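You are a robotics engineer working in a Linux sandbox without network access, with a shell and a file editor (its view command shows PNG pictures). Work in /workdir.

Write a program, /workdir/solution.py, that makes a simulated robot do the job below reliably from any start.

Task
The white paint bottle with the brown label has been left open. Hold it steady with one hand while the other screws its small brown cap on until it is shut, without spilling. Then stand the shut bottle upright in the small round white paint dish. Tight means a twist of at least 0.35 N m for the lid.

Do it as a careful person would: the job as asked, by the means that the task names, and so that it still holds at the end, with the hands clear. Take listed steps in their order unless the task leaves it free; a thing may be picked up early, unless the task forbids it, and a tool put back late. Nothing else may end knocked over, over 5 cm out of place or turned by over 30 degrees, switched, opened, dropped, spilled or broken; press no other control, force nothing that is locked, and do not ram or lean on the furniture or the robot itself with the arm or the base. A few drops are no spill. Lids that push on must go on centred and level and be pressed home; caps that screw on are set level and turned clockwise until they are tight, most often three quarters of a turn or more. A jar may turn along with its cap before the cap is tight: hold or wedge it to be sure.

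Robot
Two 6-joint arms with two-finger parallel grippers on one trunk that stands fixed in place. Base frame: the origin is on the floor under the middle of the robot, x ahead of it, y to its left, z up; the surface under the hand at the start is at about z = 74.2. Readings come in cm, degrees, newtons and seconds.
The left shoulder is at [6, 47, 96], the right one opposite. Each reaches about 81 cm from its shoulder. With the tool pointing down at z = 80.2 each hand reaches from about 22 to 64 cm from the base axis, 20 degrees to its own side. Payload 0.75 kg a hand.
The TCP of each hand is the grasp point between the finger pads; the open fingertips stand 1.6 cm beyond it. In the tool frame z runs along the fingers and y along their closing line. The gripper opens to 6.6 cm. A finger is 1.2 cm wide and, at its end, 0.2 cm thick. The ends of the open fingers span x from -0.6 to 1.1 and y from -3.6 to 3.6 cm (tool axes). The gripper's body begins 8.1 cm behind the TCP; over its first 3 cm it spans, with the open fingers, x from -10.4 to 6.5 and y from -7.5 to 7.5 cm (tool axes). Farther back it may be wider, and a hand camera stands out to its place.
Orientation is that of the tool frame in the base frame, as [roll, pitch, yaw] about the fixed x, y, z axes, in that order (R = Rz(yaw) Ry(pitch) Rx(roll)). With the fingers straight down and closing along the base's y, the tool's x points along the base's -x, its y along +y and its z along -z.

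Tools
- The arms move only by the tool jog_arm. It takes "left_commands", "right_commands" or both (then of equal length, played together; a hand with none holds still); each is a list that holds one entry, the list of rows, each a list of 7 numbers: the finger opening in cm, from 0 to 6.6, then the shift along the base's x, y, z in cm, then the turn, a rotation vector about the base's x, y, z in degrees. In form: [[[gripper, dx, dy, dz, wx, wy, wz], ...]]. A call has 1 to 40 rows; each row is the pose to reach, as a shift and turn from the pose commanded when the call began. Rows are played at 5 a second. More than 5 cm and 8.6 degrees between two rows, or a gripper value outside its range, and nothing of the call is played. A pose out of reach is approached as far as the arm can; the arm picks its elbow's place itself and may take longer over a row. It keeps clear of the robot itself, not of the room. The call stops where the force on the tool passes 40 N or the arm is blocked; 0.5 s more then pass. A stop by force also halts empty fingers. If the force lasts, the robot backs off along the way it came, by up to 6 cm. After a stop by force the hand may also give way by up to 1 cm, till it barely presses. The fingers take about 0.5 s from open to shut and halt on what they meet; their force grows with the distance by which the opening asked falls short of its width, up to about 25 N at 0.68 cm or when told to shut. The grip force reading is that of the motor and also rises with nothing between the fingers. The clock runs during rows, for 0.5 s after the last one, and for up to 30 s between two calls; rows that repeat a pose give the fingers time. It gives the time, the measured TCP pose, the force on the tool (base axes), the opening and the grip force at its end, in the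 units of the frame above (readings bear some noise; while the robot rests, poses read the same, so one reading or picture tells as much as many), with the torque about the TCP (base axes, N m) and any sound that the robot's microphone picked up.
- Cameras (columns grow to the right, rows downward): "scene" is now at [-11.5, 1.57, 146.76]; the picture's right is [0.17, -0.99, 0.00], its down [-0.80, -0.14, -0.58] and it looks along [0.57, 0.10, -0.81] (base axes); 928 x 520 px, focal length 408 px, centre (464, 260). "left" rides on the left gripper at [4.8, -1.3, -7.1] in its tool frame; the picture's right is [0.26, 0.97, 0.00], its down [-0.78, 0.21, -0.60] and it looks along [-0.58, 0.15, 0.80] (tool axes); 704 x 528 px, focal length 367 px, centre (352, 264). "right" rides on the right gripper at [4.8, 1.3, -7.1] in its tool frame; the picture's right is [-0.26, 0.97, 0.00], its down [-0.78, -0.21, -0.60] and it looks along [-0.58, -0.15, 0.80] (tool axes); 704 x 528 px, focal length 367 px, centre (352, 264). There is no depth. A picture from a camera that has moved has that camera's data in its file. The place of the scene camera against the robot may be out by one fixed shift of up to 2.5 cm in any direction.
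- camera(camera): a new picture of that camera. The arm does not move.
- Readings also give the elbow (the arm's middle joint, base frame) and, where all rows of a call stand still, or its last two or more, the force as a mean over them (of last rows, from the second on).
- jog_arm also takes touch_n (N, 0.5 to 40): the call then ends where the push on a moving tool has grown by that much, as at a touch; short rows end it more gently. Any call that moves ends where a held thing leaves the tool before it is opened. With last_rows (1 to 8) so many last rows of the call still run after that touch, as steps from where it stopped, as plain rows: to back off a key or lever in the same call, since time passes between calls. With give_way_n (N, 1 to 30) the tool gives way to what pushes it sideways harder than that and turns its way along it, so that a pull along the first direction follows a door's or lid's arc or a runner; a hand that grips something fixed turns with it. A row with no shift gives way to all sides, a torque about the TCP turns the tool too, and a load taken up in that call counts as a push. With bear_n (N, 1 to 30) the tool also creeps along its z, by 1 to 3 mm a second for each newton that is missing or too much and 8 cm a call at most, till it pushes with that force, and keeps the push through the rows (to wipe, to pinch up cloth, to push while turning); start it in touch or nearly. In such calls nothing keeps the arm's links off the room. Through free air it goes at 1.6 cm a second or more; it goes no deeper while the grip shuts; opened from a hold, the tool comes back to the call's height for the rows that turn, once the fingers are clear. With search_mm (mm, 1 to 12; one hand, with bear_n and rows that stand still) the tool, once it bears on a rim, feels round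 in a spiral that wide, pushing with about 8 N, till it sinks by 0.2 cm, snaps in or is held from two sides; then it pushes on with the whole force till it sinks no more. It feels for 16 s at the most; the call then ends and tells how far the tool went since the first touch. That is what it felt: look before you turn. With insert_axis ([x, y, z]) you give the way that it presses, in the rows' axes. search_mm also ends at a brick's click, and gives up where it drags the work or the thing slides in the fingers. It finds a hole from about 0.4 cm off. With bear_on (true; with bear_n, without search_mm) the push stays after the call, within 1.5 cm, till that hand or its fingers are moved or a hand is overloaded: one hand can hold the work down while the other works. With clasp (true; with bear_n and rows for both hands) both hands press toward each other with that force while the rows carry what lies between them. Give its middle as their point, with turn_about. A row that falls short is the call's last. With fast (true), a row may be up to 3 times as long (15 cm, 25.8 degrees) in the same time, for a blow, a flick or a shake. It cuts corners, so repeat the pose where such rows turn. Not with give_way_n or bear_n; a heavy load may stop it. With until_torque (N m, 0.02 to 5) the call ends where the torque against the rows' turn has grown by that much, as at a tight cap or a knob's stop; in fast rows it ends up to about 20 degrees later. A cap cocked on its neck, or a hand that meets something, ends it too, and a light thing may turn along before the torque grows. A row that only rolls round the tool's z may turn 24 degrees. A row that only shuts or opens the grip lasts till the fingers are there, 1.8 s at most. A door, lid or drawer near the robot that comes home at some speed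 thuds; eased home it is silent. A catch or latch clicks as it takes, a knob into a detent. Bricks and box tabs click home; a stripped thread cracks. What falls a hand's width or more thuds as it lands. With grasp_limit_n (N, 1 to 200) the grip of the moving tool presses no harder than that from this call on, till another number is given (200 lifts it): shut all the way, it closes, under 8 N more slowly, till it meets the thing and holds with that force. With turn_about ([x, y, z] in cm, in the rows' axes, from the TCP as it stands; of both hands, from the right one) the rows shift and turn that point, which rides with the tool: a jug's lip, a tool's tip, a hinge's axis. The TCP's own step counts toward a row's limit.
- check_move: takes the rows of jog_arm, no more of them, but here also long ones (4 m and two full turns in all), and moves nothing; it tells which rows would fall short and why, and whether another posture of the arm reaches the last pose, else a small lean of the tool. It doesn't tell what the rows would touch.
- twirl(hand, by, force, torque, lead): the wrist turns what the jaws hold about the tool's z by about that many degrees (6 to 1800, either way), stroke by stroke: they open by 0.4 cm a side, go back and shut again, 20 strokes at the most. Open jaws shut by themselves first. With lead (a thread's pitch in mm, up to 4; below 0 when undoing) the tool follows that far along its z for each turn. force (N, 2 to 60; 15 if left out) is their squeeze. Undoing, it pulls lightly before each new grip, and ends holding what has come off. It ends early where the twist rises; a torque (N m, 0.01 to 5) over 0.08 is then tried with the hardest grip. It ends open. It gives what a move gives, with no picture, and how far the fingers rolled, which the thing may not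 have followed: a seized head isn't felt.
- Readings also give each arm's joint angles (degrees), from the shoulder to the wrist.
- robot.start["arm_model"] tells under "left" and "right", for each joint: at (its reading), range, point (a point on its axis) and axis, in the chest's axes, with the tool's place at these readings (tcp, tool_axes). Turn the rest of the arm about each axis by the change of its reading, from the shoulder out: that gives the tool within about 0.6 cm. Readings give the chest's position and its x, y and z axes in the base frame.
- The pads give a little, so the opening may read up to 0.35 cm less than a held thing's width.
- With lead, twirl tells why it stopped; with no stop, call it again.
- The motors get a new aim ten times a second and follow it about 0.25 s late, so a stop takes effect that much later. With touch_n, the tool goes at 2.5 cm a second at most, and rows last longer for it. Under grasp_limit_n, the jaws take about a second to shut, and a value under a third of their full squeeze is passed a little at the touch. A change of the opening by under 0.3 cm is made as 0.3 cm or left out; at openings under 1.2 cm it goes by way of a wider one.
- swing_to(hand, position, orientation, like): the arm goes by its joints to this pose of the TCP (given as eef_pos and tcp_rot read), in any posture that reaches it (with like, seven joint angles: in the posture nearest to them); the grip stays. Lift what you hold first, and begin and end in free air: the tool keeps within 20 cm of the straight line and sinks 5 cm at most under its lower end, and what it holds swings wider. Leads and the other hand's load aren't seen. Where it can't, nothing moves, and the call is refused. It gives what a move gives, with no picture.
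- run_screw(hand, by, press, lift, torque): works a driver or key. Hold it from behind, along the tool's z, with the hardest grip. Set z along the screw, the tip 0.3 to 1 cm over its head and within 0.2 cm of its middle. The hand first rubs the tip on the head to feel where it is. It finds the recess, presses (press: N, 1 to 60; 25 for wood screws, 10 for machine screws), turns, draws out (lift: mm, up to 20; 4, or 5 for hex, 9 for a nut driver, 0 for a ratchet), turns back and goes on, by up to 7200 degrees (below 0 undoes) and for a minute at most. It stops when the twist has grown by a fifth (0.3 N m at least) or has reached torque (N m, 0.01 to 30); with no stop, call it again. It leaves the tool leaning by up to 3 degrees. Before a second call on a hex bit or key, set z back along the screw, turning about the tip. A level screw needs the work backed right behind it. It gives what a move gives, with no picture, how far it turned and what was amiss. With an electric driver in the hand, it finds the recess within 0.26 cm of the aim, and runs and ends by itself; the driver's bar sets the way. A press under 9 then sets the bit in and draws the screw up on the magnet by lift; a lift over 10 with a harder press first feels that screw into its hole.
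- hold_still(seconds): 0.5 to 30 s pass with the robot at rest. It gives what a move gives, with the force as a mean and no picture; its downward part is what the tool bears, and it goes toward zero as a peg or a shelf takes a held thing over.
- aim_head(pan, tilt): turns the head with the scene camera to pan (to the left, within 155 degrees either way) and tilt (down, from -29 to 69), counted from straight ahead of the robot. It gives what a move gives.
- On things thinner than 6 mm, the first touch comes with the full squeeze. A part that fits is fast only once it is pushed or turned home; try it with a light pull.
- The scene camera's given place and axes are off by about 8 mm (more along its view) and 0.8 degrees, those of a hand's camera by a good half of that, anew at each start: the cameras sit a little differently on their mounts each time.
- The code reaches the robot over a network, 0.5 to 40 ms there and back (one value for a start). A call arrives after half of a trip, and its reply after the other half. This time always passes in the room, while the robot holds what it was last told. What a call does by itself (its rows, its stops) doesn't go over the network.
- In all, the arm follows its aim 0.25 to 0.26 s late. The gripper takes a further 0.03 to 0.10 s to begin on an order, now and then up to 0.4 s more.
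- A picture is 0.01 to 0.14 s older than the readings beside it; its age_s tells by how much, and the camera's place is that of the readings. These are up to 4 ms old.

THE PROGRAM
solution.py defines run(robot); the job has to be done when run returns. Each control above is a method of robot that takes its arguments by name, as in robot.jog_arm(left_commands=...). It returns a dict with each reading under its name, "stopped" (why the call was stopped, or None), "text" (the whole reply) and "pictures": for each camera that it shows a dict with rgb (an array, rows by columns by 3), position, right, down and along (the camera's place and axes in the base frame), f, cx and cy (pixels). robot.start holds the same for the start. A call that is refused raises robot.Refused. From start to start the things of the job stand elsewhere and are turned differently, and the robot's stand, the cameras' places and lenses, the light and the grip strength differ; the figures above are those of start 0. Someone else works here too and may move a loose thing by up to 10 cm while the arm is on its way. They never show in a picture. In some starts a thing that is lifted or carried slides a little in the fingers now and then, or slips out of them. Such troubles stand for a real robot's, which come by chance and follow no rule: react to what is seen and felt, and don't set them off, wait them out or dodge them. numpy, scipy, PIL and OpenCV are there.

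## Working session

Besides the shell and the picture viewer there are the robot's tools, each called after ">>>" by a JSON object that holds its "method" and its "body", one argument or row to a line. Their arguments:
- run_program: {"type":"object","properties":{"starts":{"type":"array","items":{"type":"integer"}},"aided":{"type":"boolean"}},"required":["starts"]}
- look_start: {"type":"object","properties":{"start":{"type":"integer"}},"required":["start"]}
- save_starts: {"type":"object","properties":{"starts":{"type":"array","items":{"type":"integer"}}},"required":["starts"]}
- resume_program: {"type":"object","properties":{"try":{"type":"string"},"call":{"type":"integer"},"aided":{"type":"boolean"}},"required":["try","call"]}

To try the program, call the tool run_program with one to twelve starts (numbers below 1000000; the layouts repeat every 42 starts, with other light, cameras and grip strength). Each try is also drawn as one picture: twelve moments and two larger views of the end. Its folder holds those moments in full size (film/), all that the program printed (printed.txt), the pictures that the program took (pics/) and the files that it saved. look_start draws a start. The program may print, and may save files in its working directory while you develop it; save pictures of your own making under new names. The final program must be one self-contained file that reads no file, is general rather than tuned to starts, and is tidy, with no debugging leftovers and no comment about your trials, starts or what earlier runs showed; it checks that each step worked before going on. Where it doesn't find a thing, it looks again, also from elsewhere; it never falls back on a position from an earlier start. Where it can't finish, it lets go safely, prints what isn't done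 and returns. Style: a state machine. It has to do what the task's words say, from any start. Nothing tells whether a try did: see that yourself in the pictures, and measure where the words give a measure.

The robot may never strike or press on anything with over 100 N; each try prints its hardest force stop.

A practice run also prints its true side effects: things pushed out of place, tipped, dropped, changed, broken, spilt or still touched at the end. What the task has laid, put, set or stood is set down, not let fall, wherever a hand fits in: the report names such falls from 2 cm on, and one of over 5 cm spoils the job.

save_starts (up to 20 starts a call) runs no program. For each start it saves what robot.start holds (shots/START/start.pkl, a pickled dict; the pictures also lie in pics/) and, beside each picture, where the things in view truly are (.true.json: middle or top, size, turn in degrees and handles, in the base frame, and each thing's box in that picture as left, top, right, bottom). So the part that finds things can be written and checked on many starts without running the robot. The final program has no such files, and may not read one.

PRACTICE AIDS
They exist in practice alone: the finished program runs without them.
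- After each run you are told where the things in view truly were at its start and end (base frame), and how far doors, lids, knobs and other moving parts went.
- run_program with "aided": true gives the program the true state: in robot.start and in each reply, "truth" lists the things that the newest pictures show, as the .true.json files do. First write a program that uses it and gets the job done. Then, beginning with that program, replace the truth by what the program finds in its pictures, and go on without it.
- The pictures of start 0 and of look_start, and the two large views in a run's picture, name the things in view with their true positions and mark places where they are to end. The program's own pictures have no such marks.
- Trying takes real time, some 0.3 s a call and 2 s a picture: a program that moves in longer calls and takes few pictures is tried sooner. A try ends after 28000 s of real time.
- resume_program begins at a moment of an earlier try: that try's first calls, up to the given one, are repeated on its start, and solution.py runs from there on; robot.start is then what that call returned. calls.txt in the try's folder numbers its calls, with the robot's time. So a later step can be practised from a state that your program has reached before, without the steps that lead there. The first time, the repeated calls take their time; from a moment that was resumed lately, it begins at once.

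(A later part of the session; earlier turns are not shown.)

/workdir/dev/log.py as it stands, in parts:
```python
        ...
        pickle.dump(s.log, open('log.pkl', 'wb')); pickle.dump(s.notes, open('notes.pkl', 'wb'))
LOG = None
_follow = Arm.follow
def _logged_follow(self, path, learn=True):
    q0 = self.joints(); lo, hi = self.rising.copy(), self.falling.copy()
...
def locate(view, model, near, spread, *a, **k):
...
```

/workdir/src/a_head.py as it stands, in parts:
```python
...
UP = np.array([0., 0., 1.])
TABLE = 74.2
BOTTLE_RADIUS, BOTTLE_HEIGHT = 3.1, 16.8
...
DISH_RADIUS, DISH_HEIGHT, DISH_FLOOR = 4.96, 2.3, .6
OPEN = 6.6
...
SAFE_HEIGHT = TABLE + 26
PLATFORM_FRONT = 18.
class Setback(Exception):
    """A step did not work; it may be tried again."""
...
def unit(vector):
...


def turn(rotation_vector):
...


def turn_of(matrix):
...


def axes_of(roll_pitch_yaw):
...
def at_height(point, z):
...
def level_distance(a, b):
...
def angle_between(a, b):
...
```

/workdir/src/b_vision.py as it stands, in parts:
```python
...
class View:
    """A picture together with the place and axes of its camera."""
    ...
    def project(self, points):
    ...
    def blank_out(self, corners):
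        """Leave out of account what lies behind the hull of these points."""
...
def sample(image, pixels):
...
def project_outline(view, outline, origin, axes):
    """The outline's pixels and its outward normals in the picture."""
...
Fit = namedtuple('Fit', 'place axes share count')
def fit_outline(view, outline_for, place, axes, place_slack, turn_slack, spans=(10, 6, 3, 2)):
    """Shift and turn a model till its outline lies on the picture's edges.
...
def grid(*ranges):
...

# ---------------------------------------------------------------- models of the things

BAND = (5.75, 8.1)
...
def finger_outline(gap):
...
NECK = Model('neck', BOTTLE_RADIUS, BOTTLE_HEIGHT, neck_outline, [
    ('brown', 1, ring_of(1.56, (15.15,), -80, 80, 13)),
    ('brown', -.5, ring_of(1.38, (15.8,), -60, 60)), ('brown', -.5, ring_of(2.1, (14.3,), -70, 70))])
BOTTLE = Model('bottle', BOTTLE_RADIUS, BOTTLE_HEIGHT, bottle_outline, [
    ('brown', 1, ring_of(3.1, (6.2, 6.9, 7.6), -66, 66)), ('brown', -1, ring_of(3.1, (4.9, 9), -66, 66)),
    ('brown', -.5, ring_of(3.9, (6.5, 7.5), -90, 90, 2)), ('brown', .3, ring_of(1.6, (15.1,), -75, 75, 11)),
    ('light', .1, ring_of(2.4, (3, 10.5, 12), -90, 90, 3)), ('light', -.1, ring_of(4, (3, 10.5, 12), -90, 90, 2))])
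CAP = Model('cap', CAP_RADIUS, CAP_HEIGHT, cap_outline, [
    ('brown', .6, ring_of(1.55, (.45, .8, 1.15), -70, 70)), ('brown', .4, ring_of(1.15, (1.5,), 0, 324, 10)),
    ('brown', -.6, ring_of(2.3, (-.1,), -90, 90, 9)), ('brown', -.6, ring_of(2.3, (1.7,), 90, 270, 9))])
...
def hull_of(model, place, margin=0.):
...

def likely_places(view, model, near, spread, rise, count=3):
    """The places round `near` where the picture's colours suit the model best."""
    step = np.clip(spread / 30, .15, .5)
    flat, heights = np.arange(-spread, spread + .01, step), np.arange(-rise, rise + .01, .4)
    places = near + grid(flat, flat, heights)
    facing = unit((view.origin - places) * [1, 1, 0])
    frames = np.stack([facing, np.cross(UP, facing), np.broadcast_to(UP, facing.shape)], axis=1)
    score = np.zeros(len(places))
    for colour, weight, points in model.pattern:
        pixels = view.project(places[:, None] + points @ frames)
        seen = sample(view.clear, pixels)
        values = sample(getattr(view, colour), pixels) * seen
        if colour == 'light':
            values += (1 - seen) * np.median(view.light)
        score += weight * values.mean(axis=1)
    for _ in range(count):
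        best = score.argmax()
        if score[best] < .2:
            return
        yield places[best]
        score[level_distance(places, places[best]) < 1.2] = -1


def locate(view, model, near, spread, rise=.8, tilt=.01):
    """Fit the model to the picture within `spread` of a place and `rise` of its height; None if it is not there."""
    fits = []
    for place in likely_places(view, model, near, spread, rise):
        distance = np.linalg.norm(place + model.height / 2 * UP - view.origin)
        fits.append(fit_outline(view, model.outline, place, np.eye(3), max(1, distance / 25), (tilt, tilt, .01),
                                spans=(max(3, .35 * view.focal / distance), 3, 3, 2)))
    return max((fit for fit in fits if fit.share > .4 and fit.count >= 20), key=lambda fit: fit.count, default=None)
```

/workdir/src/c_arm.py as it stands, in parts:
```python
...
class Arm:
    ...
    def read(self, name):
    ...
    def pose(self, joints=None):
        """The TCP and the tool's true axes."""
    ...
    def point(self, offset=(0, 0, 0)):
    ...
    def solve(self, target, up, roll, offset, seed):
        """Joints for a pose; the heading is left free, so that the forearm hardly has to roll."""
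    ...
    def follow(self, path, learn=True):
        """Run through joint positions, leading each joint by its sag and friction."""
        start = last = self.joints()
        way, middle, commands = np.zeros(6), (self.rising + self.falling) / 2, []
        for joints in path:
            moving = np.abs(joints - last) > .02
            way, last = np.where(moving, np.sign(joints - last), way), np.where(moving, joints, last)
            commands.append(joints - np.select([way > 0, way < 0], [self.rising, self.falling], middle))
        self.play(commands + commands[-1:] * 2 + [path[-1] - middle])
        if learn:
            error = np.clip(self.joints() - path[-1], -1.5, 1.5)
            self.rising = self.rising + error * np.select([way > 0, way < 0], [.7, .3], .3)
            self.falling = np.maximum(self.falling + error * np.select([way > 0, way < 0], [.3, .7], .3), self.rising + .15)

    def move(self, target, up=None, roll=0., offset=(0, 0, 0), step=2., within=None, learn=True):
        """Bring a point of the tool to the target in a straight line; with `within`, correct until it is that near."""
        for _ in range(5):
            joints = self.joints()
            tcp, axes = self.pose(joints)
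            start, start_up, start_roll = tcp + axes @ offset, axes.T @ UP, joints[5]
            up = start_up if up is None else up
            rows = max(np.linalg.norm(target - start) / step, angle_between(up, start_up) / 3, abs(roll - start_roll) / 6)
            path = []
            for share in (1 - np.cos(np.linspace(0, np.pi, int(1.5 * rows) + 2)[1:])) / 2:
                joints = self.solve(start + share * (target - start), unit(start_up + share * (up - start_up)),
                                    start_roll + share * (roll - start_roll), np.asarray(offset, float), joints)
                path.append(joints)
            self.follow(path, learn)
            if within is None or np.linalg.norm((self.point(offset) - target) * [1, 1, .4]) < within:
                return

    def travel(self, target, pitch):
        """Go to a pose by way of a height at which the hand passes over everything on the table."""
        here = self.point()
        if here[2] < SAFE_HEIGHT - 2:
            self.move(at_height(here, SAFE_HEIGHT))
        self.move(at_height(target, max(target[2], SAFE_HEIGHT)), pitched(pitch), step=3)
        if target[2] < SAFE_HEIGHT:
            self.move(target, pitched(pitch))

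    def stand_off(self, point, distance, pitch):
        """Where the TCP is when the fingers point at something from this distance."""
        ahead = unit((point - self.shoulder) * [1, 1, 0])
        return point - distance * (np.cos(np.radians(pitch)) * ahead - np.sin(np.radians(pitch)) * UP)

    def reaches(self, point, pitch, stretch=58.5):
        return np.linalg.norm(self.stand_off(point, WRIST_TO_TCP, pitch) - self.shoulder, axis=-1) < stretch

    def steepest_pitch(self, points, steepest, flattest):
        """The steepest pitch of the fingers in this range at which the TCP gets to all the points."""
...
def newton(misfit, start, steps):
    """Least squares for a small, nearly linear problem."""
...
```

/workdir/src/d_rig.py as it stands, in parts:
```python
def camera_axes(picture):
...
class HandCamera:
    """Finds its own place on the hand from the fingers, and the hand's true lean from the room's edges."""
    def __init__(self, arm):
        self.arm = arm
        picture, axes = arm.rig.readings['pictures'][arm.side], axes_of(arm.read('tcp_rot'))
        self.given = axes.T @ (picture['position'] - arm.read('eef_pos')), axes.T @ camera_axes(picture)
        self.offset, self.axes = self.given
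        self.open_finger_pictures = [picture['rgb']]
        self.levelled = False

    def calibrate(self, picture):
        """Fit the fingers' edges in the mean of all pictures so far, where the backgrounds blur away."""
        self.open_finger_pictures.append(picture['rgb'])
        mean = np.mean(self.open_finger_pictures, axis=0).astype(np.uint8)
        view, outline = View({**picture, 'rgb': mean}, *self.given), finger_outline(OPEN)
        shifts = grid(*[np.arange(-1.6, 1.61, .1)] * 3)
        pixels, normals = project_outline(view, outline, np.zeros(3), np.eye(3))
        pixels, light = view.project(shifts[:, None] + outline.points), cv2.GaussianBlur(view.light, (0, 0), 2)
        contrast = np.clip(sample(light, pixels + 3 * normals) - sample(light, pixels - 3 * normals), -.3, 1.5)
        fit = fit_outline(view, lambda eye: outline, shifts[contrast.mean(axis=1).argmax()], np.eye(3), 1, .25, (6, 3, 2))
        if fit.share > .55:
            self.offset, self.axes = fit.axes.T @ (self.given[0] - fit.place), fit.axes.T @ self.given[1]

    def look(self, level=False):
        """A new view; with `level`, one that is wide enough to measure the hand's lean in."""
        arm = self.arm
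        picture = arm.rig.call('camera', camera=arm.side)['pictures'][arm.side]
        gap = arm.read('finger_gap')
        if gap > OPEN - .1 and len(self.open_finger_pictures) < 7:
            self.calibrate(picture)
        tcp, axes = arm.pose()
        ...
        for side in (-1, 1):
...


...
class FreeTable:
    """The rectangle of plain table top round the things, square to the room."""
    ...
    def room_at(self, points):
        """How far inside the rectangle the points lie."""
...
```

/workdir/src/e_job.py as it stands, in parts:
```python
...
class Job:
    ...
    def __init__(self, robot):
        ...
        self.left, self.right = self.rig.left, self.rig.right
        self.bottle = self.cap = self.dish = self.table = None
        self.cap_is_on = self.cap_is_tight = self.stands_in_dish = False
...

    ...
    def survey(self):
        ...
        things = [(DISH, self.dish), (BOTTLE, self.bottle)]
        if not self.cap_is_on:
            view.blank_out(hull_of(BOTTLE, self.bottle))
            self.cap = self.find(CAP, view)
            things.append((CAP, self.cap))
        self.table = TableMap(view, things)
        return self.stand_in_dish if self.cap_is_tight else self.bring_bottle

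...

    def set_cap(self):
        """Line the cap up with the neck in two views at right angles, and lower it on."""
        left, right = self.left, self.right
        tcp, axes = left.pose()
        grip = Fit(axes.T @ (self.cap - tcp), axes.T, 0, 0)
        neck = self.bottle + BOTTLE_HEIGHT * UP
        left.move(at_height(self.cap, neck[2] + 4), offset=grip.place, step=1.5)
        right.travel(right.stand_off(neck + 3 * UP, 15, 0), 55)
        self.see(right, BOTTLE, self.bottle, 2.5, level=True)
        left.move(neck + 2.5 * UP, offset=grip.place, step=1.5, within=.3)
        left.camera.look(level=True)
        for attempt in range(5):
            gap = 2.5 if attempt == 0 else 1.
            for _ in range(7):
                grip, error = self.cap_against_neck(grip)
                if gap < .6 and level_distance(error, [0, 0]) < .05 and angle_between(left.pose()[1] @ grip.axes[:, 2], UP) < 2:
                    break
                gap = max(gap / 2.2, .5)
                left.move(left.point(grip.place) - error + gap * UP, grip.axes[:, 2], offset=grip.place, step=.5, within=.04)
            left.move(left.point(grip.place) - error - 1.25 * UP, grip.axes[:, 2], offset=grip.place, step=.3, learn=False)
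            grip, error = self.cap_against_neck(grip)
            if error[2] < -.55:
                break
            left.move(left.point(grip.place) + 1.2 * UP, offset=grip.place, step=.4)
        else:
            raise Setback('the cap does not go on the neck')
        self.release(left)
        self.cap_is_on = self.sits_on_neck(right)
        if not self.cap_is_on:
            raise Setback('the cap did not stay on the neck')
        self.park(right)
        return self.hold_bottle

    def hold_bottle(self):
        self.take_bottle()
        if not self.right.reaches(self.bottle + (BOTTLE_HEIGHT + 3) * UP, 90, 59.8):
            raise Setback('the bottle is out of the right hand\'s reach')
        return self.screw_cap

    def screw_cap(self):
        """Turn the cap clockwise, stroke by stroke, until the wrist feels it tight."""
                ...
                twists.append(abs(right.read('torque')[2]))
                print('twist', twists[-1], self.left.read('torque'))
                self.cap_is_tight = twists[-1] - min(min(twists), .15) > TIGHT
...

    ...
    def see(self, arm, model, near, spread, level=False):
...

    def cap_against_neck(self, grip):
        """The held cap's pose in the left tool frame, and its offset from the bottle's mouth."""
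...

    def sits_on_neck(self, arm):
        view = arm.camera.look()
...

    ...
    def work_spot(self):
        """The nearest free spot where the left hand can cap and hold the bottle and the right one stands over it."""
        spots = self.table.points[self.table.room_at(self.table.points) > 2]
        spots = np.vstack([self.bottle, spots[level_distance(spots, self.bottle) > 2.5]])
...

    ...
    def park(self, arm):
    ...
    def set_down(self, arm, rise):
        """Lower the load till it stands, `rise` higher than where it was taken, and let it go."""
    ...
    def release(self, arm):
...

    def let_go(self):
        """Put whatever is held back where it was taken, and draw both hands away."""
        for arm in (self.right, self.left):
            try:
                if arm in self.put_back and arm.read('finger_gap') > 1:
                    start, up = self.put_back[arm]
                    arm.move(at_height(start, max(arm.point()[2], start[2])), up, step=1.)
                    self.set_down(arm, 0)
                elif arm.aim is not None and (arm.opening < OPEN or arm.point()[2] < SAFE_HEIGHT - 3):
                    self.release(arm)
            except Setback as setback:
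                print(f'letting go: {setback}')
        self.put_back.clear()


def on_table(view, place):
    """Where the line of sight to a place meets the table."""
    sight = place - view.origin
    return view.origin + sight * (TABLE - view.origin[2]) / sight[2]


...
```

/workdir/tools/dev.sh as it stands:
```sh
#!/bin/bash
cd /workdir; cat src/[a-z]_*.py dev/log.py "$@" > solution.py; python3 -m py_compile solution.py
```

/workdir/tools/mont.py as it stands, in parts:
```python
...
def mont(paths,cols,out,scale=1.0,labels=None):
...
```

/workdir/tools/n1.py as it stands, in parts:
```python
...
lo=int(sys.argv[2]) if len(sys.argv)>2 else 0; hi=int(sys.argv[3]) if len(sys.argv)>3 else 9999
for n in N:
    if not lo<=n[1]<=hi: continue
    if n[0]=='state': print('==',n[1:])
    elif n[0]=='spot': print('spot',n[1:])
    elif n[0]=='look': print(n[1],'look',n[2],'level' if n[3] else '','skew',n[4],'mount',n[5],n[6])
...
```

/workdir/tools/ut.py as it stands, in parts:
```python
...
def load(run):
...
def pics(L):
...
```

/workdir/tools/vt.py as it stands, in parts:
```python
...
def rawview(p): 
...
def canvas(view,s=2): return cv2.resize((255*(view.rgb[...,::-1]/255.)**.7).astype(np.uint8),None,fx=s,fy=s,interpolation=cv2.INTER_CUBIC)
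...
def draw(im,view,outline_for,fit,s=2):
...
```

>>> {"method": "run_program", "body": {
  "starts": [1],
  "aided": true
}}

```text
start 1: the program ran to its end; ended at 65 s after 52 calls; force stops 0; side effects: none; picture: runs/017_start1/film.png
truly, at the start (base frame, cm): sepia wash bottle middle [44.3, -7.2, 82.6], turned 82.0 degrees; paint dish middle [30.1, -13.9, 75.4], turned 178.0 degrees; flatbed scanner scan button middle [40.4, -26.3, 83.5], slid to -0.0 (shut 0.0, open 0.2); lid middle [54.4, 9.2, 75.0], turned -45.0 degrees; scanner lid middle [67.8, -28.2, 85.0], turned to -0.0 degrees (shut 0.0, open 80.0)
truly, at the end (base frame, cm): sepia wash bottle middle [44.3, -7.2, 82.6], turned 82.0 degrees; paint dish middle [30.1, -13.9, 75.4], turned 178.0 degrees; flatbed scanner scan button middle [40.4, -26.3, 83.5], slid to -0.0 (shut 0.0, open 0.2); lid middle [54.4, 9.2, 75.0], turned -45.0 degrees; scanner lid middle [67.8, -28.2, 85.0], turned to -0.0 degrees (shut 0.0, open 80.0)
truly, parts that move: flatbed scanner scan button slides from 0 (shut) to 2 (open) mm: -0 at the start, -0 to -0 on the way, -0 at the end; scanner lid turns from 0 (shut) to 80 (open) degrees: -0 at the start, -0 to -0 on the way, -0 at the end
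joint 4 dither 0
[[ 0.    0.   -0.02 -0.03 -0.02 -0.01 -0.02 -0.02 -0.02 -0.01 -0.01 -0.01]
 [-0.01 -0.04 -0.03 -0.04 -0.08 -0.09 -0.07 -0.05 -0.11 -0.12 -0.12 -0.14]
 [-0.    0.07  0.03 -0.01 -0.03 -0.05 -0.12 -0.2  -0.18 -0.17 -0.17 -0.14]
 [-0.02 -0.02  0.18  0.18  0.18 -0.1  -0.1  -0.1  -0.1   0.09  0.09  0.09]
 [ 0.   -0.09  0.6   0.59  0.64  0.74  0.98  1.    1.01  0.42  0.42  0.36]
 [ 0.01  0.01 -0.02 -0.02 -0.02 -0.01 -0.01 -0.01 -0.01  0.    0.    0.  ]]
joint 4 dither 0.4
[[ 0.    0.01  0.   -0.    0.    0.   -0.   -0.    0.01  0.01 -0.02 -0.02]
 [ 0.01 -0.02  0.03  0.02  0.01 -0.03 -0.02 -0.03 -0.04 -0.04 -0.08 -0.06]
 [-0.02  0.03  0.    0.01  0.01  0.08  0.01 -0.01 -0.03 -0.03 -0.02 -0.04]
 [ 0.   -0.11 -0.02 -0.   -0.11 -0.11  0.09 -0.02 -0.19 -0.09  0.07  0.07]
 [-0.31 -0.14  0.49  0.39  0.5   0.36  0.67  0.19  0.06  0.06  0.08 -0.23]
 [ 0.    0.   -0.02 -0.    0.    0.   -0.02  0.   -0.   -0.   -0.02 -0.02]]
joint 3 dither 0
[[ 0.    0.    0.03  0.02  0.02  0.03  0.04  0.02  0.02  0.02  0.02  0.  ]
 [-0.   -0.01 -0.06 -0.08 -0.08 -0.04 -0.03 -0.06 -0.06 -0.05 -0.05 -0.05]
 [-0.01  0.03  0.06  0.1   0.1   0.06  0.07  0.09  0.08 -0.   -0.03 -0.07]
 [ 0.    0.    0.33  0.4   0.4   0.73  0.73  0.51  0.52  0.33  0.33  0.3 ]
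 [-0.02 -0.08 -0.05 -0.09 -0.08 -0.12 -0.12  0.   -0.    0.2   0.19  0.23]
 [ 0.    0.    0.03  0.01  0.01  0.01  0.01  0.01  0.01  0.    0.    0.  ]]
joint 3 dither 0.4
[[ 0.01  0.    0.02  0.02  0.02  0.02  0.01  0.01  0.    0.01  0.02  0.01]
 [-0.03 -0.04 -0.04 -0.02 -0.07 -0.07 -0.06 -0.06 -0.07 -0.1  -0.06 -0.07]
 [ 0.36  0.4   0.38  0.33  0.38  0.36  0.32  0.29  0.26  0.28  0.08  0.1 ]
 [-0.19 -0.09 -0.07  0.23  0.42  0.42  0.42  0.4   0.02  0.02 -0.19 -0.37]
 [-0.62 -0.63 -0.53 -0.46 -0.22 -0.55 -0.29 -0.32 -0.15 -0.41  0.05 -0.51]
 [-0.   -0.    0.02  0.    0.01  0.    0.    0.01 -0.   -0.   -0.    0.02]]
```

```bash
cd /workdir && python3 - <<'EOF'
s=open('src/c_arm.py').read()
i=s.index("        if learn:\n"); j=s.index("    def travel(")
s=s[:i]+'''        if learn:
            error = np.clip(self.joints() - path[-1], -1.5, 1.5) * [.3, .6, .5, .25, .25, .25]
            self.rising = self.rising + error * np.select([way > 0, way < 0], [1, .4], .4)
            self.falling = np.maximum(self.falling + error * np.select([way > 0, way < 0], [.4, 1], .4), self.rising + .15)

    def glide(self, target, up, roll, offset, step, learn):
        joints = self.joints()
        tcp, axes = self.pose(joints)
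        start, start_up, start_roll = tcp + axes @ offset, axes.T @ UP, joints[5]
        rows = max(np.linalg.norm(target - start) / step, angle_between(up, start_up) / 3, abs(roll - start_roll) / 6)
        path = []
        for share in (1 - np.cos(np.linspace(0, np.pi, int(1.5 * rows) + 2)[1:])) / 2:
            joints = self.solve(start + share * (target - start), unit(start_up + share * (up - start_up)),
                                start_roll + share * (roll - start_roll), offset, joints)
            path.append(joints)
        self.follow(path, learn)

    def nudge(self, target, offset, free=(0, 1, 4), learn=True):
        """Make a short move by these joints alone, while friction holds the others."""
        start, picks = self.joints(), np.eye(6)[list(free)]

        def misfit(change):
            tcp, axes = self.pose(start + change @ picks)
            return tcp + axes @ offset - target
        change = newton(misfit, np.zeros(len(free)), steps=3) @ picks
        self.follow(np.linspace(start, start + change, int(np.abs(change).max() / .3) + 2)[1:], learn)

    def move(self, target, up=None, roll=0., offset=(0, 0, 0), step=2., within=None, learn=True):
        """Bring a point of the tool to the target in a straight line; with `within`, correct until it is that near."""
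        offset = np.asarray(offset, float)
        up = self.pose()[1].T @ UP if up is None else up
        for attempt in range(9 if within else 1):
            error, lean = self.point(offset) - target, angle_between(self.pose()[1].T @ UP, up)
            if attempt > 0 and np.linalg.norm(error * [1, 1, .3]) < within:
                return
            if within and np.linalg.norm(error * [1, 1, .3]) < .3 and lean < 1.2 and abs(self.joints()[5] - roll) < 5:
                self.nudge(target, offset)
            else:
                self.glide(target, up, roll, offset, step, learn)

'''+s[j:]
open('src/c_arm.py','w').write(s)

s=open('src/e_job.py').read()
s=s.replace("self.table = TableMap(view, things)","self.table = FreeTable(view, self.rig.room, things)")
i=s.index("    def set_cap(self):"); j=s.index("    def hold_bottle")
s=s[:i]+'''    def set_cap(self):
        """Line the cap up with the neck in two views at right angles, and lower it on."""
        left, right = self.left, self.right
        tcp, axes = left.pose()
        self.held = Fit(axes.T @ (self.cap - tcp), axes.T, 0, 0)
        left.move(at_height(self.cap, TABLE + BOTTLE_HEIGHT + 4), offset=self.held.place, step=1.5)
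        self.follow_cap(left.camera.look())
        right.travel(right.stand_off(self.bottle + (BOTTLE_HEIGHT + 3) * UP, 15, 0), 55)
        self.bottle = self.see(right, BOTTLE, self.bottle, 12, level=True).place
        left.move(at_height(self.bottle, TABLE + BOTTLE_HEIGHT + 3), offset=self.held.place, step=1.5, within=.3)
        self.neck = self.see(left, NECK, at_height(self.bottle, TABLE), 3, level=True).place
        for _ in range(8):
            self.line_up()
            if self.lower_cap(.45) > .25 and self.lower_cap(1.3) > .7:
                break
            left.nudge(at_height(left.point(self.held.place), self.neck[2] + BOTTLE_HEIGHT + .7), self.held.place, [1])
        else:
            raise Setback('the cap does not go on the neck')
        self.release(left)
        self.cap_is_on = self.sits_on_neck(right)
        if not self.cap_is_on:
            raise Setback('the cap did not stay on the neck')
        self.park(right)
        return self.hold_bottle

    def line_up(self):
        """Bring the cap level and centred just over the mouth."""
        left = self.left
        for _ in range(8):
            error = self.cap_against_neck()
            tcp, axes = left.pose()
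            cap = tcp + axes @ self.held.place
            gap = max(error[2] / 2.5, .4)
            drift = gap * (cap[2] - left.shoulder[2]) / level_distance(cap, left.shoulder) * unit((cap - left.shoulder) * [1, 1, 0])
            shift = gap * UP - error - drift
            if np.linalg.norm(shift * [1, 1, .25]) < .06 and angle_between(axes @ self.held.axes[:, 2], UP) < 2:
                return
            left.move(cap + shift, self.held.axes[:, 2], offset=self.held.place, step=.5, within=.045)

    def lower_cap(self, depth):
        """Lower the cap by the shoulder alone, which keeps it best in line; gives how far it has gone over the neck."""
        left, mouth = self.left, self.neck[2] + BOTTLE_HEIGHT
        for _ in range(2):
            cap = left.point(self.held.place)
            if mouth - cap[2] < .6 * depth:
                left.nudge(at_height(cap, mouth - depth), self.held.place, [1], learn=False)
        return -self.cap_against_neck()[2]

'''+s[j:]
i=s.index("    def cap_against_neck"); j=s.index("    def sits_on_neck")
s=s[:i]+'''    def follow_cap(self, view):
        """Find the cap in the left fingers, where it may have slid or turned."""
        tcp, axes = self.left.pose()
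        place, frame = tcp + axes @ self.held.place, turn(turn_of(axes @ self.held.axes) * [1, 1, 0])
        cap = fit_outline(view, cap_outline, place, frame, .3, (5, 5, .01), (8, 4, 3, 2))
        if cap.share < .5:
            cap = locate(view, CAP, place, 1, tilt=10)
        if cap is None or self.left.read('finger_gap') < 2:
            raise Setback('the cap is no longer in the fingers')
        self.held = Fit(axes.T @ (cap.place - tcp), axes.T @ cap.axes, cap.share, cap.count)
        return cap

    def cap_against_neck(self):
        """The offset of the held cap from the bottle's mouth."""
        front, side = self.left.camera.look(), self.right.camera.look()
        cap = self.follow_cap(front)
        front.blank_out(hull_of(CAP, cap.place))
        if cap.place[2] > self.neck[2] + BOTTLE_HEIGHT + .1:
            neck = locate(front, NECK, self.neck, 1.5)
            if neck is None:
                raise Setback('the bottle\\'s neck is not seen under the cap')
            self.neck = neck.place
        bottle = locate(side, BOTTLE, self.bottle, 2)
        offset, count = cap.place - self.neck, 0
        if bottle is not None:
            sideways = unit(np.cross(UP, bottle.place - side.origin))
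            slack = .02 + .3 * np.abs(sideways + UP)
            beside = fit_outline(side, cap_outline, bottle.place + offset, cap.axes, slack, .01, (4, 3, 2))
            count = beside.count
            if beside.count >= 20:
                across = np.array([unit(np.cross(UP, self.neck - front.origin)), sideways, UP])
                offset = np.linalg.solve(across, [across[0] @ offset, sideways @ (beside.place - bottle.place), offset[2]])
        NOTE('offset', cap.place - self.neck, offset, 'tilt', turn_of(cap.axes)[:2], cap.count, count)
        return offset - BOTTLE_HEIGHT * UP

'''+s[j:]
s=s.replace("print('twist', twists[-1], self.left.read('torque'))","NOTE('twist', twists[-1], self.left.read('torque'))")
s=s.replace("self.bottle = self.cap = self.dish = self.table = None","self.bottle = self.neck = self.cap = self.dish = self.table = None\n        self.held = None              # the cap's place and axes in the left tool frame")
i=s.index("        spots = self.table.points"); j=s.index("        if not self.cap_is_on:\n            allowed")
s=s[:i]+'''        spots = grid(np.arange(PLATFORM_FRONT, 70, .5), np.arange(-35, 25, .5), [TABLE])
        spots = np.vstack([at_height(self.bottle, TABLE), spots[level_distance(spots, self.bottle) > 2.5]])
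        from_left, from_right = (level_distance(spots, arm.shoulder) for arm in (self.left, self.right))
        ahead = unit((spots - self.left.shoulder) * [1, 1, 0])
        from_platform = spots[:, 0] - 11 * ahead[:, 0] - 7.5 * np.abs(ahead[:, 1]) - PLATFORM_FRONT
        margins = np.array([55.5 - from_right, 71.5 - from_left, from_left - 50, from_platform - .5,
                            level_distance(spots, self.dish) - BOTTLE_RADIUS - DISH_RADIUS - 1,
                            self.table.room_at(spots) - BOTTLE_RADIUS])
        margins[-2:, 0] = np.maximum(margins[-2:, 0], 1.5)
        allowed = (margins > 0).all(axis=0)
'''+s[j:]
i=s.index("    def let_go"); j=s.index("def on_table")
s=s[:i]+'''    def let_go(self):
        """Put whatever is held back where it was taken, and draw both hands away."""
        for arm in (self.right, self.left):
            try:
                if arm in self.put_back and arm.read('finger_gap') > 1:
                    start, up = self.put_back[arm]
                    if level_distance(arm.point(), start) > 1.5:
                        over = BOTTLE_HEIGHT + 4 if start[2] < TABLE + 4 else DISH_HEIGHT + 1
                        arm.move(at_height(arm.point(), start[2] + over), up, step=.7)
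                        arm.move(start + over * UP, up, step=1., within=.3)
                    self.set_down(arm, 0)
                elif arm.aim is not None and (arm.opening < OPEN or arm.point()[2] < SAFE_HEIGHT - 3):
                    self.release(arm)
            except Setback as setback:
                print(f'letting go: {setback}')
        self.put_back.clear()


'''+s[j:]
open('src/e_job.py','w').write(s)
s=open('dev/log.py').read()
s=s.replace("LOG = None\n","LOG = None\ndef NOTE(*a): LOG.notes.append(('note', len(LOG.log) - 1, a))\n")
open('dev/log.py','w').write(s)
s=open('tools/n1.py').read()
s=s.replace("    elif n[0]=='spot'","    elif n[0]=='note': print(n[1],'NOTE',*[np.round(x,2) if not isinstance(x,str) else x for x in n[2]])\n    elif n[0] not in KINDS: continue\n    elif n[0]=='spot'").replace("for n in N:","KINDS=sys.argv[4].split(',') if len(sys.argv)>4 else ['spot','look','locate','follow']\nfor n in N:")
open('tools/n1.py','w').write(s)
EOF
tools/dev.sh
```

```text
(no output)
```

>>> {"method": "run_program", "body": {
  "starts": [1,7],
  "aided": true
}}

```text
start 1: the program ran to its end; ended at 218 s after 128 calls; force stops 0; side effects: none; picture: runs/018_start1/film.png
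truly, at the start (base frame, cm): sepia wash bottle middle [44.3, -7.2, 82.6], turned 82.0 degrees; paint dish middle [30.1, -13.9, 75.4], turned 178.0 degrees; flatbed scanner scan button middle [40.4, -26.3, 83.5], slid to -0.0 (shut 0.0, open 0.2); lid middle [54.4, 9.2, 75.0], turned -45.0 degrees; scanner lid middle [67.8, -28.2, 85.0], turned to -0.0 degrees (shut 0.0, open 80.0)
truly, at the end (base frame, cm): sepia wash bottle middle [29.9, -13.8, 83.0], turned 92.0 degrees; paint dish middle [30.1, -13.9, 75.4], turned 178.0 degrees; lid middle [29.9, -13.8, 91.0], turned 57.0 degrees; flatbed scanner scan button middle [40.4, -26.3, 83.5], slid to -0.0 (shut 0.0, open 0.2)
truly, parts that move: flatbed scanner scan button slides from 0 (shut) to 2 (open) mm: -0 at the start, -0 to -0 on the way, -0 at the end; scanner lid turns from 0 (shut) to 80 (open) degrees: -0 at the start, -0 to -0 on the way, -0 at the end

start 7: the program ran to its end; ended at 32 s after 18 calls; force stops 0; side effects: none; picture: runs/018_start7/film.png
truly, at the start (base frame, cm): sepia wash bottle middle [57.1, -0.5, 82.6], turned 149.0 degrees; paint dish middle [28.1, -14.4, 75.4], turned -162.0 degrees; flatbed scanner scan button middle [40.4, -26.3, 83.5], slid to -0.0 (shut 0.0, open 0.2); lid middle [54.4, 9.2, 75.0], turned -45.0 degrees; scanner lid middle [67.8, -28.2, 85.0], turned to -0.0 degrees (shut 0.0, open 80.0)
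truly, at the end (base frame, cm): sepia wash bottle middle [57.1, -0.5, 82.6], turned 149.0 degrees; paint dish middle [28.1, -14.4, 75.4], turned -162.0 degrees; lid middle [54.4, 9.2, 75.0], turned -45.0 degrees; flatbed scanner scan button middle [40.4, -26.3, 83.5], slid to -0.0 (shut 0.0, open 0.2); scanner lid middle [67.8, -28.2, 85.0], turned to -0.0 degrees (shut 0.0, open 80.0)
truly, parts that move: flatbed scanner scan button slides from 0 (shut) to 2 (open) mm: -0 at the start, -0 to -0 on the way, -0 at the end; scanner lid turns from 0 (shut) to 80 (open) degrees: -0 at the start, -0 to -0 on the way, -0 at the end
bring_bottle: the left camera does not see the bottle where it was
Not done: the cap is not screwed tight.
Not done: the bottle does not stand in the dish.
```

View /workdir/runs/018_start1/film.png

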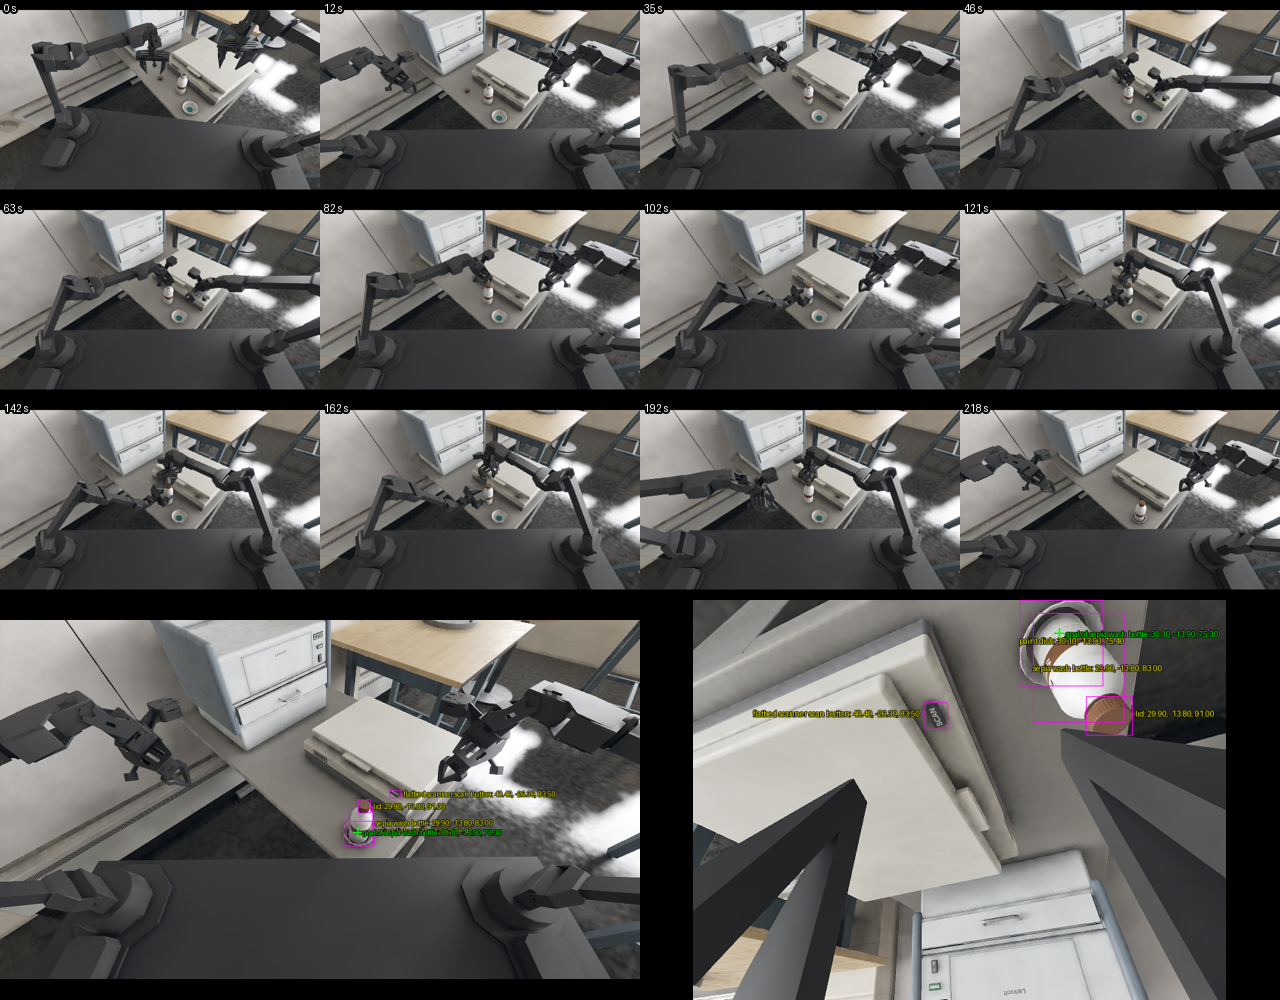

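```bash
cd /workdir/tools && python3 n1.py 018_start1 22 999 locate | cut -c1-150; python3 n1.py 018_start7 9 999 locate,look,spot
```

```text
23   locate bottle [43.49 -7.29 74.88] tilt [0. 0.] share 0.88 n 70 err [-0.81 -0.09  0.68]
25   locate neck [43.97 -6.91 74.67] tilt [0. 0.] share 0.76 n 48 err [-0.33  0.29  0.47]
26   locate neck [43.97 -6.9  74.67] tilt [0. 0.] share 0.88 n 49 err [-0.33  0.3   0.47]
27   locate bottle [43.49 -7.29 74.89] tilt [0. 0.] share 0.88 n 70 err [-0.81 -0.09  0.69]
27 NOTE offset [-0.6  -0.26 19.4 ] [-0.69 -0.18 19.4 ] tilt [ 0.32 -0.2 ] 39 41
37   locate neck [43.94 -6.9  74.7 ] tilt [ 0. -0.] share 0.88 n 46 err [-0.36  0.3   0.5 ]
38   locate bottle [43.47 -7.31 74.89] tilt [0. 0.] share 0.88 n 70 err [-0.83 -0.11  0.69]
38 NOTE offset [ 0.08  0.01 17.99] [ 0.01  0.08 17.99] tilt [1.45 0.92] 37 43
43   locate neck [43.97 -6.93 74.65] tilt [-0. -0.] share 1.00 n 43 err [-0.33  0.27  0.45]
44   locate bottle [43.48 -7.3  74.89] tilt [0. 0.] share 0.88 n 70 err [-0.82 -0.1   0.69]
44 NOTE offset [ 0.06 -0.08 17.22] [-0.01 -0.01 17.22] tilt [0.39 0.31] 34 49
47   locate bottle [43.49 -7.31 74.89] tilt [0. 0.] share 0.86 n 69 err [-0.81 -0.11  0.69]
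47 NOTE offset [-0.04  0.01 16.42] [-0.06  0.03 16.42] tilt [ 0.15 -0.16] 39 41
50   locate bottle [43.34 -7.23 74.92] tilt [0. 0.] share 0.79 n 63 err [-0.76 -0.13  0.72]
50 NOTE offset [-0.04  0.03 15.86] [ 0.05 -0.05 15.86] tilt [ 0.02 -0.39] 39 39
53   locate bottle [43.3  -7.13 74.89] tilt [0. 0.] share 0.89 n 71 err [-0.8  -0.13  0.69]
53   locate cap [43.86 -6.56 90.43] tilt [-0.  0.] share 0.94 n 75 err [-0.24  0.44  0.43]
== (55, 'hold_bottle', 82.5)
59   locate bottle [43.52 -6.46 75.05] tilt [-0.  0.] share 0.88 n 56 err [-0.58  0.54  0.85]
61   locate bottle [43.8  -6.61 74.35] tilt [-0.  0.] share 0.75 n 41 err [-0.3   0.39  0.15]
63   locate bottle [43.9  -6.68 74.2 ] tilt [ 0. -0.] share 0.59 n 32 err [-0.2   0.32  0.  ]
== (65, 'screw_cap', 103.5)
67   locate cap [43.57 -6.79 90.78] tilt [ 0. -0.] share 0.51 n 41 err [-0.43  0.21  0.68]
69   locate cap [43.82 -6.62 90.41] tilt [-0.  0.] share 0.51 n 41 err [-0.18  0.38  0.31]
78   locate cap [43.86 -6.62 90.39] tilt [0. 0.] share 0.51 n 41 err [-0.24  0.38  0.29]
80 NOTE twist 0.12 [0.12 0.16 0.01]
81 NOTE twist 0.08 [0.26 0.25 0.04]
82 NOTE twist 0.05 [ 0.3   0.27 -0.02]
83 NOTE twist 0.08 [-0.32 -0.28 -0.1 ]
84 NOTE twist 0.06 [-0.19 -0.17 -0.09]
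85 NOTE twist 0.08 [-0.16 -0.1  -0.06]
86 NOTE twist 0.03 [-0.21 -0.15 -0.05]
90 NOTE twist 0.08 [ 0.03  0.09 -0.07]
91 NOTE twist 0.11 [ 0.07  0.05 -0.02]
92 NOTE twist 0.04 [ 0.08  0.1  -0.04]
93 NOTE twist 0.07 [-0.06  0.07 -0.01]
94 NOTE twist 0.04 [-0.07  0.04 -0.02]
95 NOTE twist 0.54 [-0.07  0.14 -0.37]
== (101, 'stand_in_dish', 161.5)
104   locate dish [ 29.91 -13.43  74.54] tilt [-0.  0.] share 0.98 n 59 err [-0.19  0.47  0.29]
107   locate cap [43.66 -6.7  90.14] tilt [0. 0.] share 0.54 n 43 err [-0.24  0.4   0.34]
115   locate cap [43.67 -6.71 90.07] tilt [0. 0.] share 0.54 n 43 err [-0.23  0.39  0.27]
120   locate bottle [ 30.02 -13.05  78.35] tilt [ 0. -0.] share 0.73 n 47 err [-0.28  0.55  0.55]
120   locate dish [ 29.82 -13.23  74.83] tilt [-0.  0.] share 0.70 n 42 err [-0.28  0.67  0.58]
122   locate bottle [ 29.63 -13.34  78.39] tilt [-0.  0.] share 0.73 n 47 err [-0.27  0.56  0.59]
122   locate dish [ 29.82 -13.22  74.83] tilt [-0.  0.] share 0.72 n 43 err [-0.28  0.68  0.58]
== (126, 'check', 213.9)
127   locate bottle [ 29.64 -13.25  75.22] tilt [-0.14  0.12] share 0.72 n 46 err [-0.26  0.55  0.62]
127   locate dish [ 29.78 -13.15  74.91] tilt [-0.  0.] share 0.70 n 42 err [-0.32  0.75  0.66]
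9   locate dish [ 26.71 -14.99  76.19] tilt [ 0. -0.] share 1.00 n 60 err [-1.39 -0.59  1.94]
9   locate bottle [56.8  -1.86 76.33] tilt [-0. -0.] share 0.73 n 47 err [-0.3  -1.36  2.13]
9   locate cap NONE near [58.8  -1.91 90.  ] 2 truth [54.4  9.2 74.2]
9   locate cap [57.41  8.17 73.1 ] tilt [-0.  0.] share 0.80 n 64 err [ 3.01 -1.03 -1.1 ]
== (9, 'bring_bottle', 12.5)
== (9, 'work_spot', 12.5)
spot (9, array([ 44. , -10. ,  74.2]), array([58.8 , -1.91, 74.2 ]), np.float64(1.0))
12 look left level skew [ 0.15 -0.8   0.15] mount [-0.38 -0.28  1.52] [ 0.32 -0.12 -0.99]
12   locate bottle [57.01 -1.   73.67] tilt [-0. -0.] share 0.81 n 65 err [-0.09 -0.5  -0.53]
14 look left level skew [ 0.13 -0.9  -0.52] mount [-0.38 -0.29  1.52] [ 0.3  -0.08 -1.01]
14   locate bottle [57.32 -1.21 73.82] tilt [0. 0.] share 0.61 n 37 err [ 0.22 -0.71 -0.38]
16 look left level skew [ 0.65 -1.14 -2.  ] mount [0.1  0.02 0.25] [-0.28  0.17  0.26]
16   locate bottle NONE near [57.32 -1.21 73.82] 2.5 truth [57.1 -0.5 74.2]
== (16, 'let_go', 27.4)
```

```bash
cd /workdir/tools && cat > c1.py <<'EOF'
from vt import *
L=load(sys.argv[1]); side=sys.argv[2]
P=[(i,p,last) for i,c,p,last,e in pics(L) if c==side and last[side+'_finger_gap']>6.5][:int(sys.argv[3])]
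i,p,last=P[0]; axes=axes_of(last[side+'_tcp_rot'])
given=axes.T@(np.array(p['position'])-last[side+'_eef_pos']),axes.T@camera_axes(p)
ims=[]
for k in range(1,len(P)):
    mean=np.mean([q['rgb'] for _,q,_ in P[:k+1]],axis=0).astype(np.uint8)
    view,outline=View({**p,'rgb':mean},*given),finger_outline(OPEN); view.rgb=mean
    shifts=grid(*[np.arange(-1.6,1.61,.1)]*3)
    pixels,normals=project_outline(view,outline,np.zeros(3),np.eye(3))
    pixels,light=view.project(shifts[:,None]+outline.points),cv2.GaussianBlur(view.light,(0,0),2)
    contrast=np.clip(sample(light,pixels+3*normals)-sample(light,pixels-3*normals),-.3,1.5)
    fit=fit_outline(view,lambda eye:outline,shifts[contrast.mean(axis=1).argmax()],np.eye(3),1,.25,(6,3,2))
    print(k,shifts[contrast.mean(axis=1).argmax()],fit.place,turn_of(fit.axes),fit.share)
    im=canvas(view,1); draw(im,view,lambda eye:outline,fit,1); ims.append(im)
ims+=[canvas(rawview(q),1) for _,q,_ in P[1:]]
mont(ims,len(P)-1,'/workdir/view/a.png',.9)
EOF
python3 c1.py 018_start7 left 4
```

```text
1 [ 0.3  0.2 -1.3] [ 0.37  0.24 -1.52] [-0.33  0.1   1.  ] 0.5540540540540541
2 [ 0.3  0.2 -1.4] [ 0.36  0.24 -1.52] [-0.3   0.08  1.01] 0.5675675675675675
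3 [-0.1  0.  -0.2] [-0.11 -0.04 -0.26] [ 0.28 -0.17 -0.26] 0.9864864864864865
```

View /workdir/view/a.png

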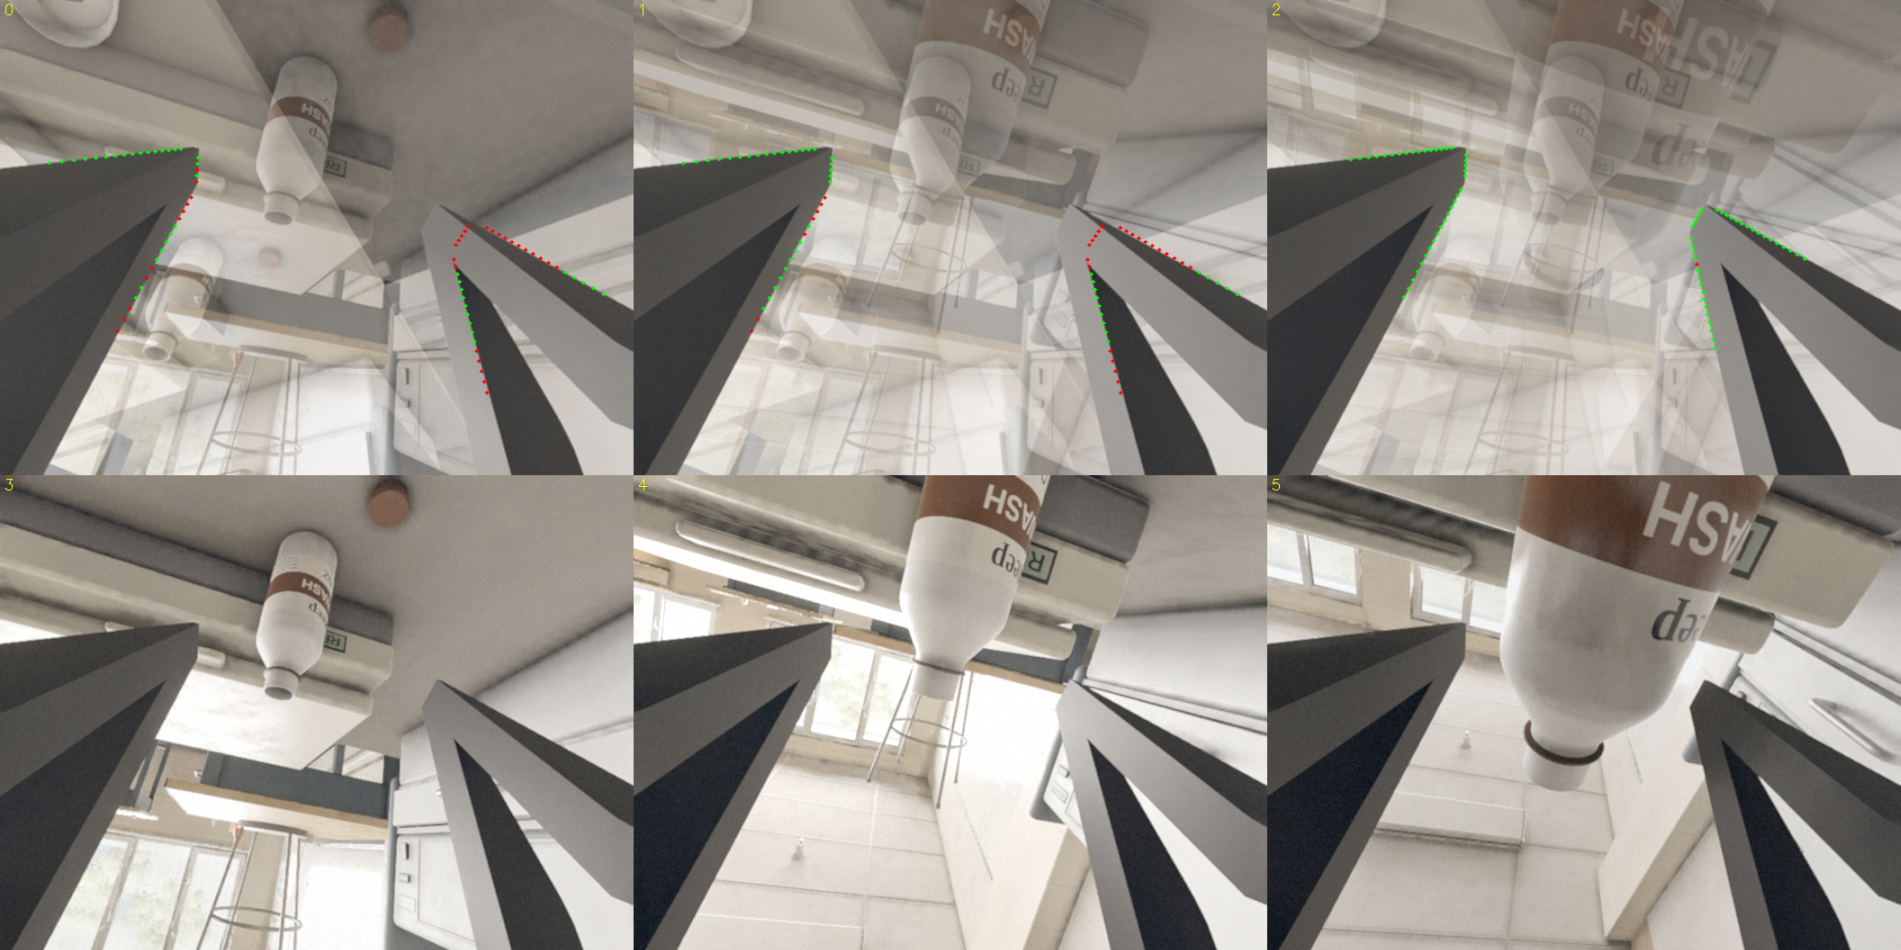

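```bash
cd /workdir && python3 - <<'EOF'
s=open('src/d_rig.py').read()
i=s.index("        contrast = np.clip(sample"); j=s.index("    def look(self")
s=s[:i]+'''        contrast = np.clip(sample(light, pixels + 3 * normals) - sample(light, pixels - 3 * normals), -.2, .7).mean(axis=1)
        fits = [fit_outline(view, lambda eye: outline, shift, np.eye(3), 1, .25, (6, 3, 2))
                for shift in best_apart(shifts, contrast, 4, .45)]
        fit = max(fits, key=lambda fit: fit.share)
        if fit.share > max(.6, self.share - .1):
            self.offset, self.axes = fit.axes.T @ (self.given[0] - fit.place), fit.axes.T @ self.given[1]
            self.share = max(self.share, fit.share)

'''+s[j:]
s=s.replace("        self.levelled = False\n","        self.share, self.levelled = 0., False\n")
open('src/d_rig.py','w').write(s)
s=open('src/b_vision.py').read()
i=s.index("    for _ in range(count):\n        best"); j=s.index("def locate")
s=s[:i]+'''    return best_apart(places[score > .2], score[score > .2], 3, 1.2)


'''+s[j:]
s=s.replace("def likely_places(view, model, near, spread, rise, count=3):","def likely_places(view, model, near, spread, rise):")
s=s.replace('''# ---------------------------------------------------------------- models of the things
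''','''def best_apart(places, scores, count, distance):
    """Up to `count` of the best places that keep this distance from each other."""
    chosen = []
    while len(places) and len(chosen) < count:
        chosen.append(places[scores.argmax()])
        apart = np.linalg.norm(places - chosen[-1], axis=1) > distance
        places, scores = places[apart], scores[apart]
    return chosen


# ---------------------------------------------------------------- models of the things
''')
s=s.replace("    for place in likely_places(view, model, near, spread, rise):","    for place in likely_places(view, model, near, spread, rise) + [near]:")
open('src/b_vision.py','w').write(s)
EOF
cd tools; cat > c2.py <<'EOF'
from vt import *
np.set_printoptions(precision=2,suppress=True,linewidth=200)
class A: pass
out=[]
for s in range(46):
    d=pickle.load(open(f'/workdir/shots/{s}/start.pkl','rb'))
    for side in ('left','right'):
        a=A(); a.side=side; a.rig=A(); a.rig.readings=d; a.read=lambda n:np.array(d[f'{side}_{n}'],float)
        c=HandCamera(a); c.calibrate(d['pictures'][side]); out.append((c.share,s,side,c.offset-c.given[0]))
for o in sorted(out,key=lambda o:o[0])[:14]: print(o)
print(np.median([o[0] for o in out]),np.std([o[3] for o in out],0),np.abs([o[3] for o in out]).max(0))
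EOF
python3 c2.py
```

```text
(0.0, 7, 'left', array([0., 0., 0.]))
(np.float64(0.6216216216216216), 4, 'left', array([-0.03,  0.12,  0.07]))
(np.float64(0.6216216216216216), 6, 'left', array([-0.45,  0.46,  0.11]))
(np.float64(0.6486486486486487), 11, 'left', array([-0.88, -0.18,  1.37]))
(np.float64(0.6486486486486487), 12, 'left', array([-0.38,  0.81,  0.08]))
(np.float64(0.6486486486486487), 26, 'left', array([-0.48,  0.2 ,  0.71]))
(np.float64(0.6621621621621622), 15, 'left', array([-0.15,  0.07, -0.22]))
(np.float64(0.6756756756756757), 1, 'left', array([-0.76,  0.38,  1.42]))
(np.float64(0.6891891891891891), 22, 'left', array([-0.04, -0.18,  0.01]))
(np.float64(0.6944444444444444), 39, 'left', array([-0.76,  0.25,  1.86]))
(np.float64(0.7027027027027027), 35, 'left', array([-0.59, -0.03,  1.57]))
(np.float64(0.7027027027027027), 41, 'left', array([ 0.08, -0.22,  0.16]))
(np.float64(0.7083333333333334), 32, 'left', array([-1.22,  0.04,  1.72]))
(np.float64(0.7297297297297297), 29, 'left', array([-0.14, -0.3 ,  1.47]))
0.8378378378378378 [0.48 0.3  0.87] [1.28 0.81 1.89]
```

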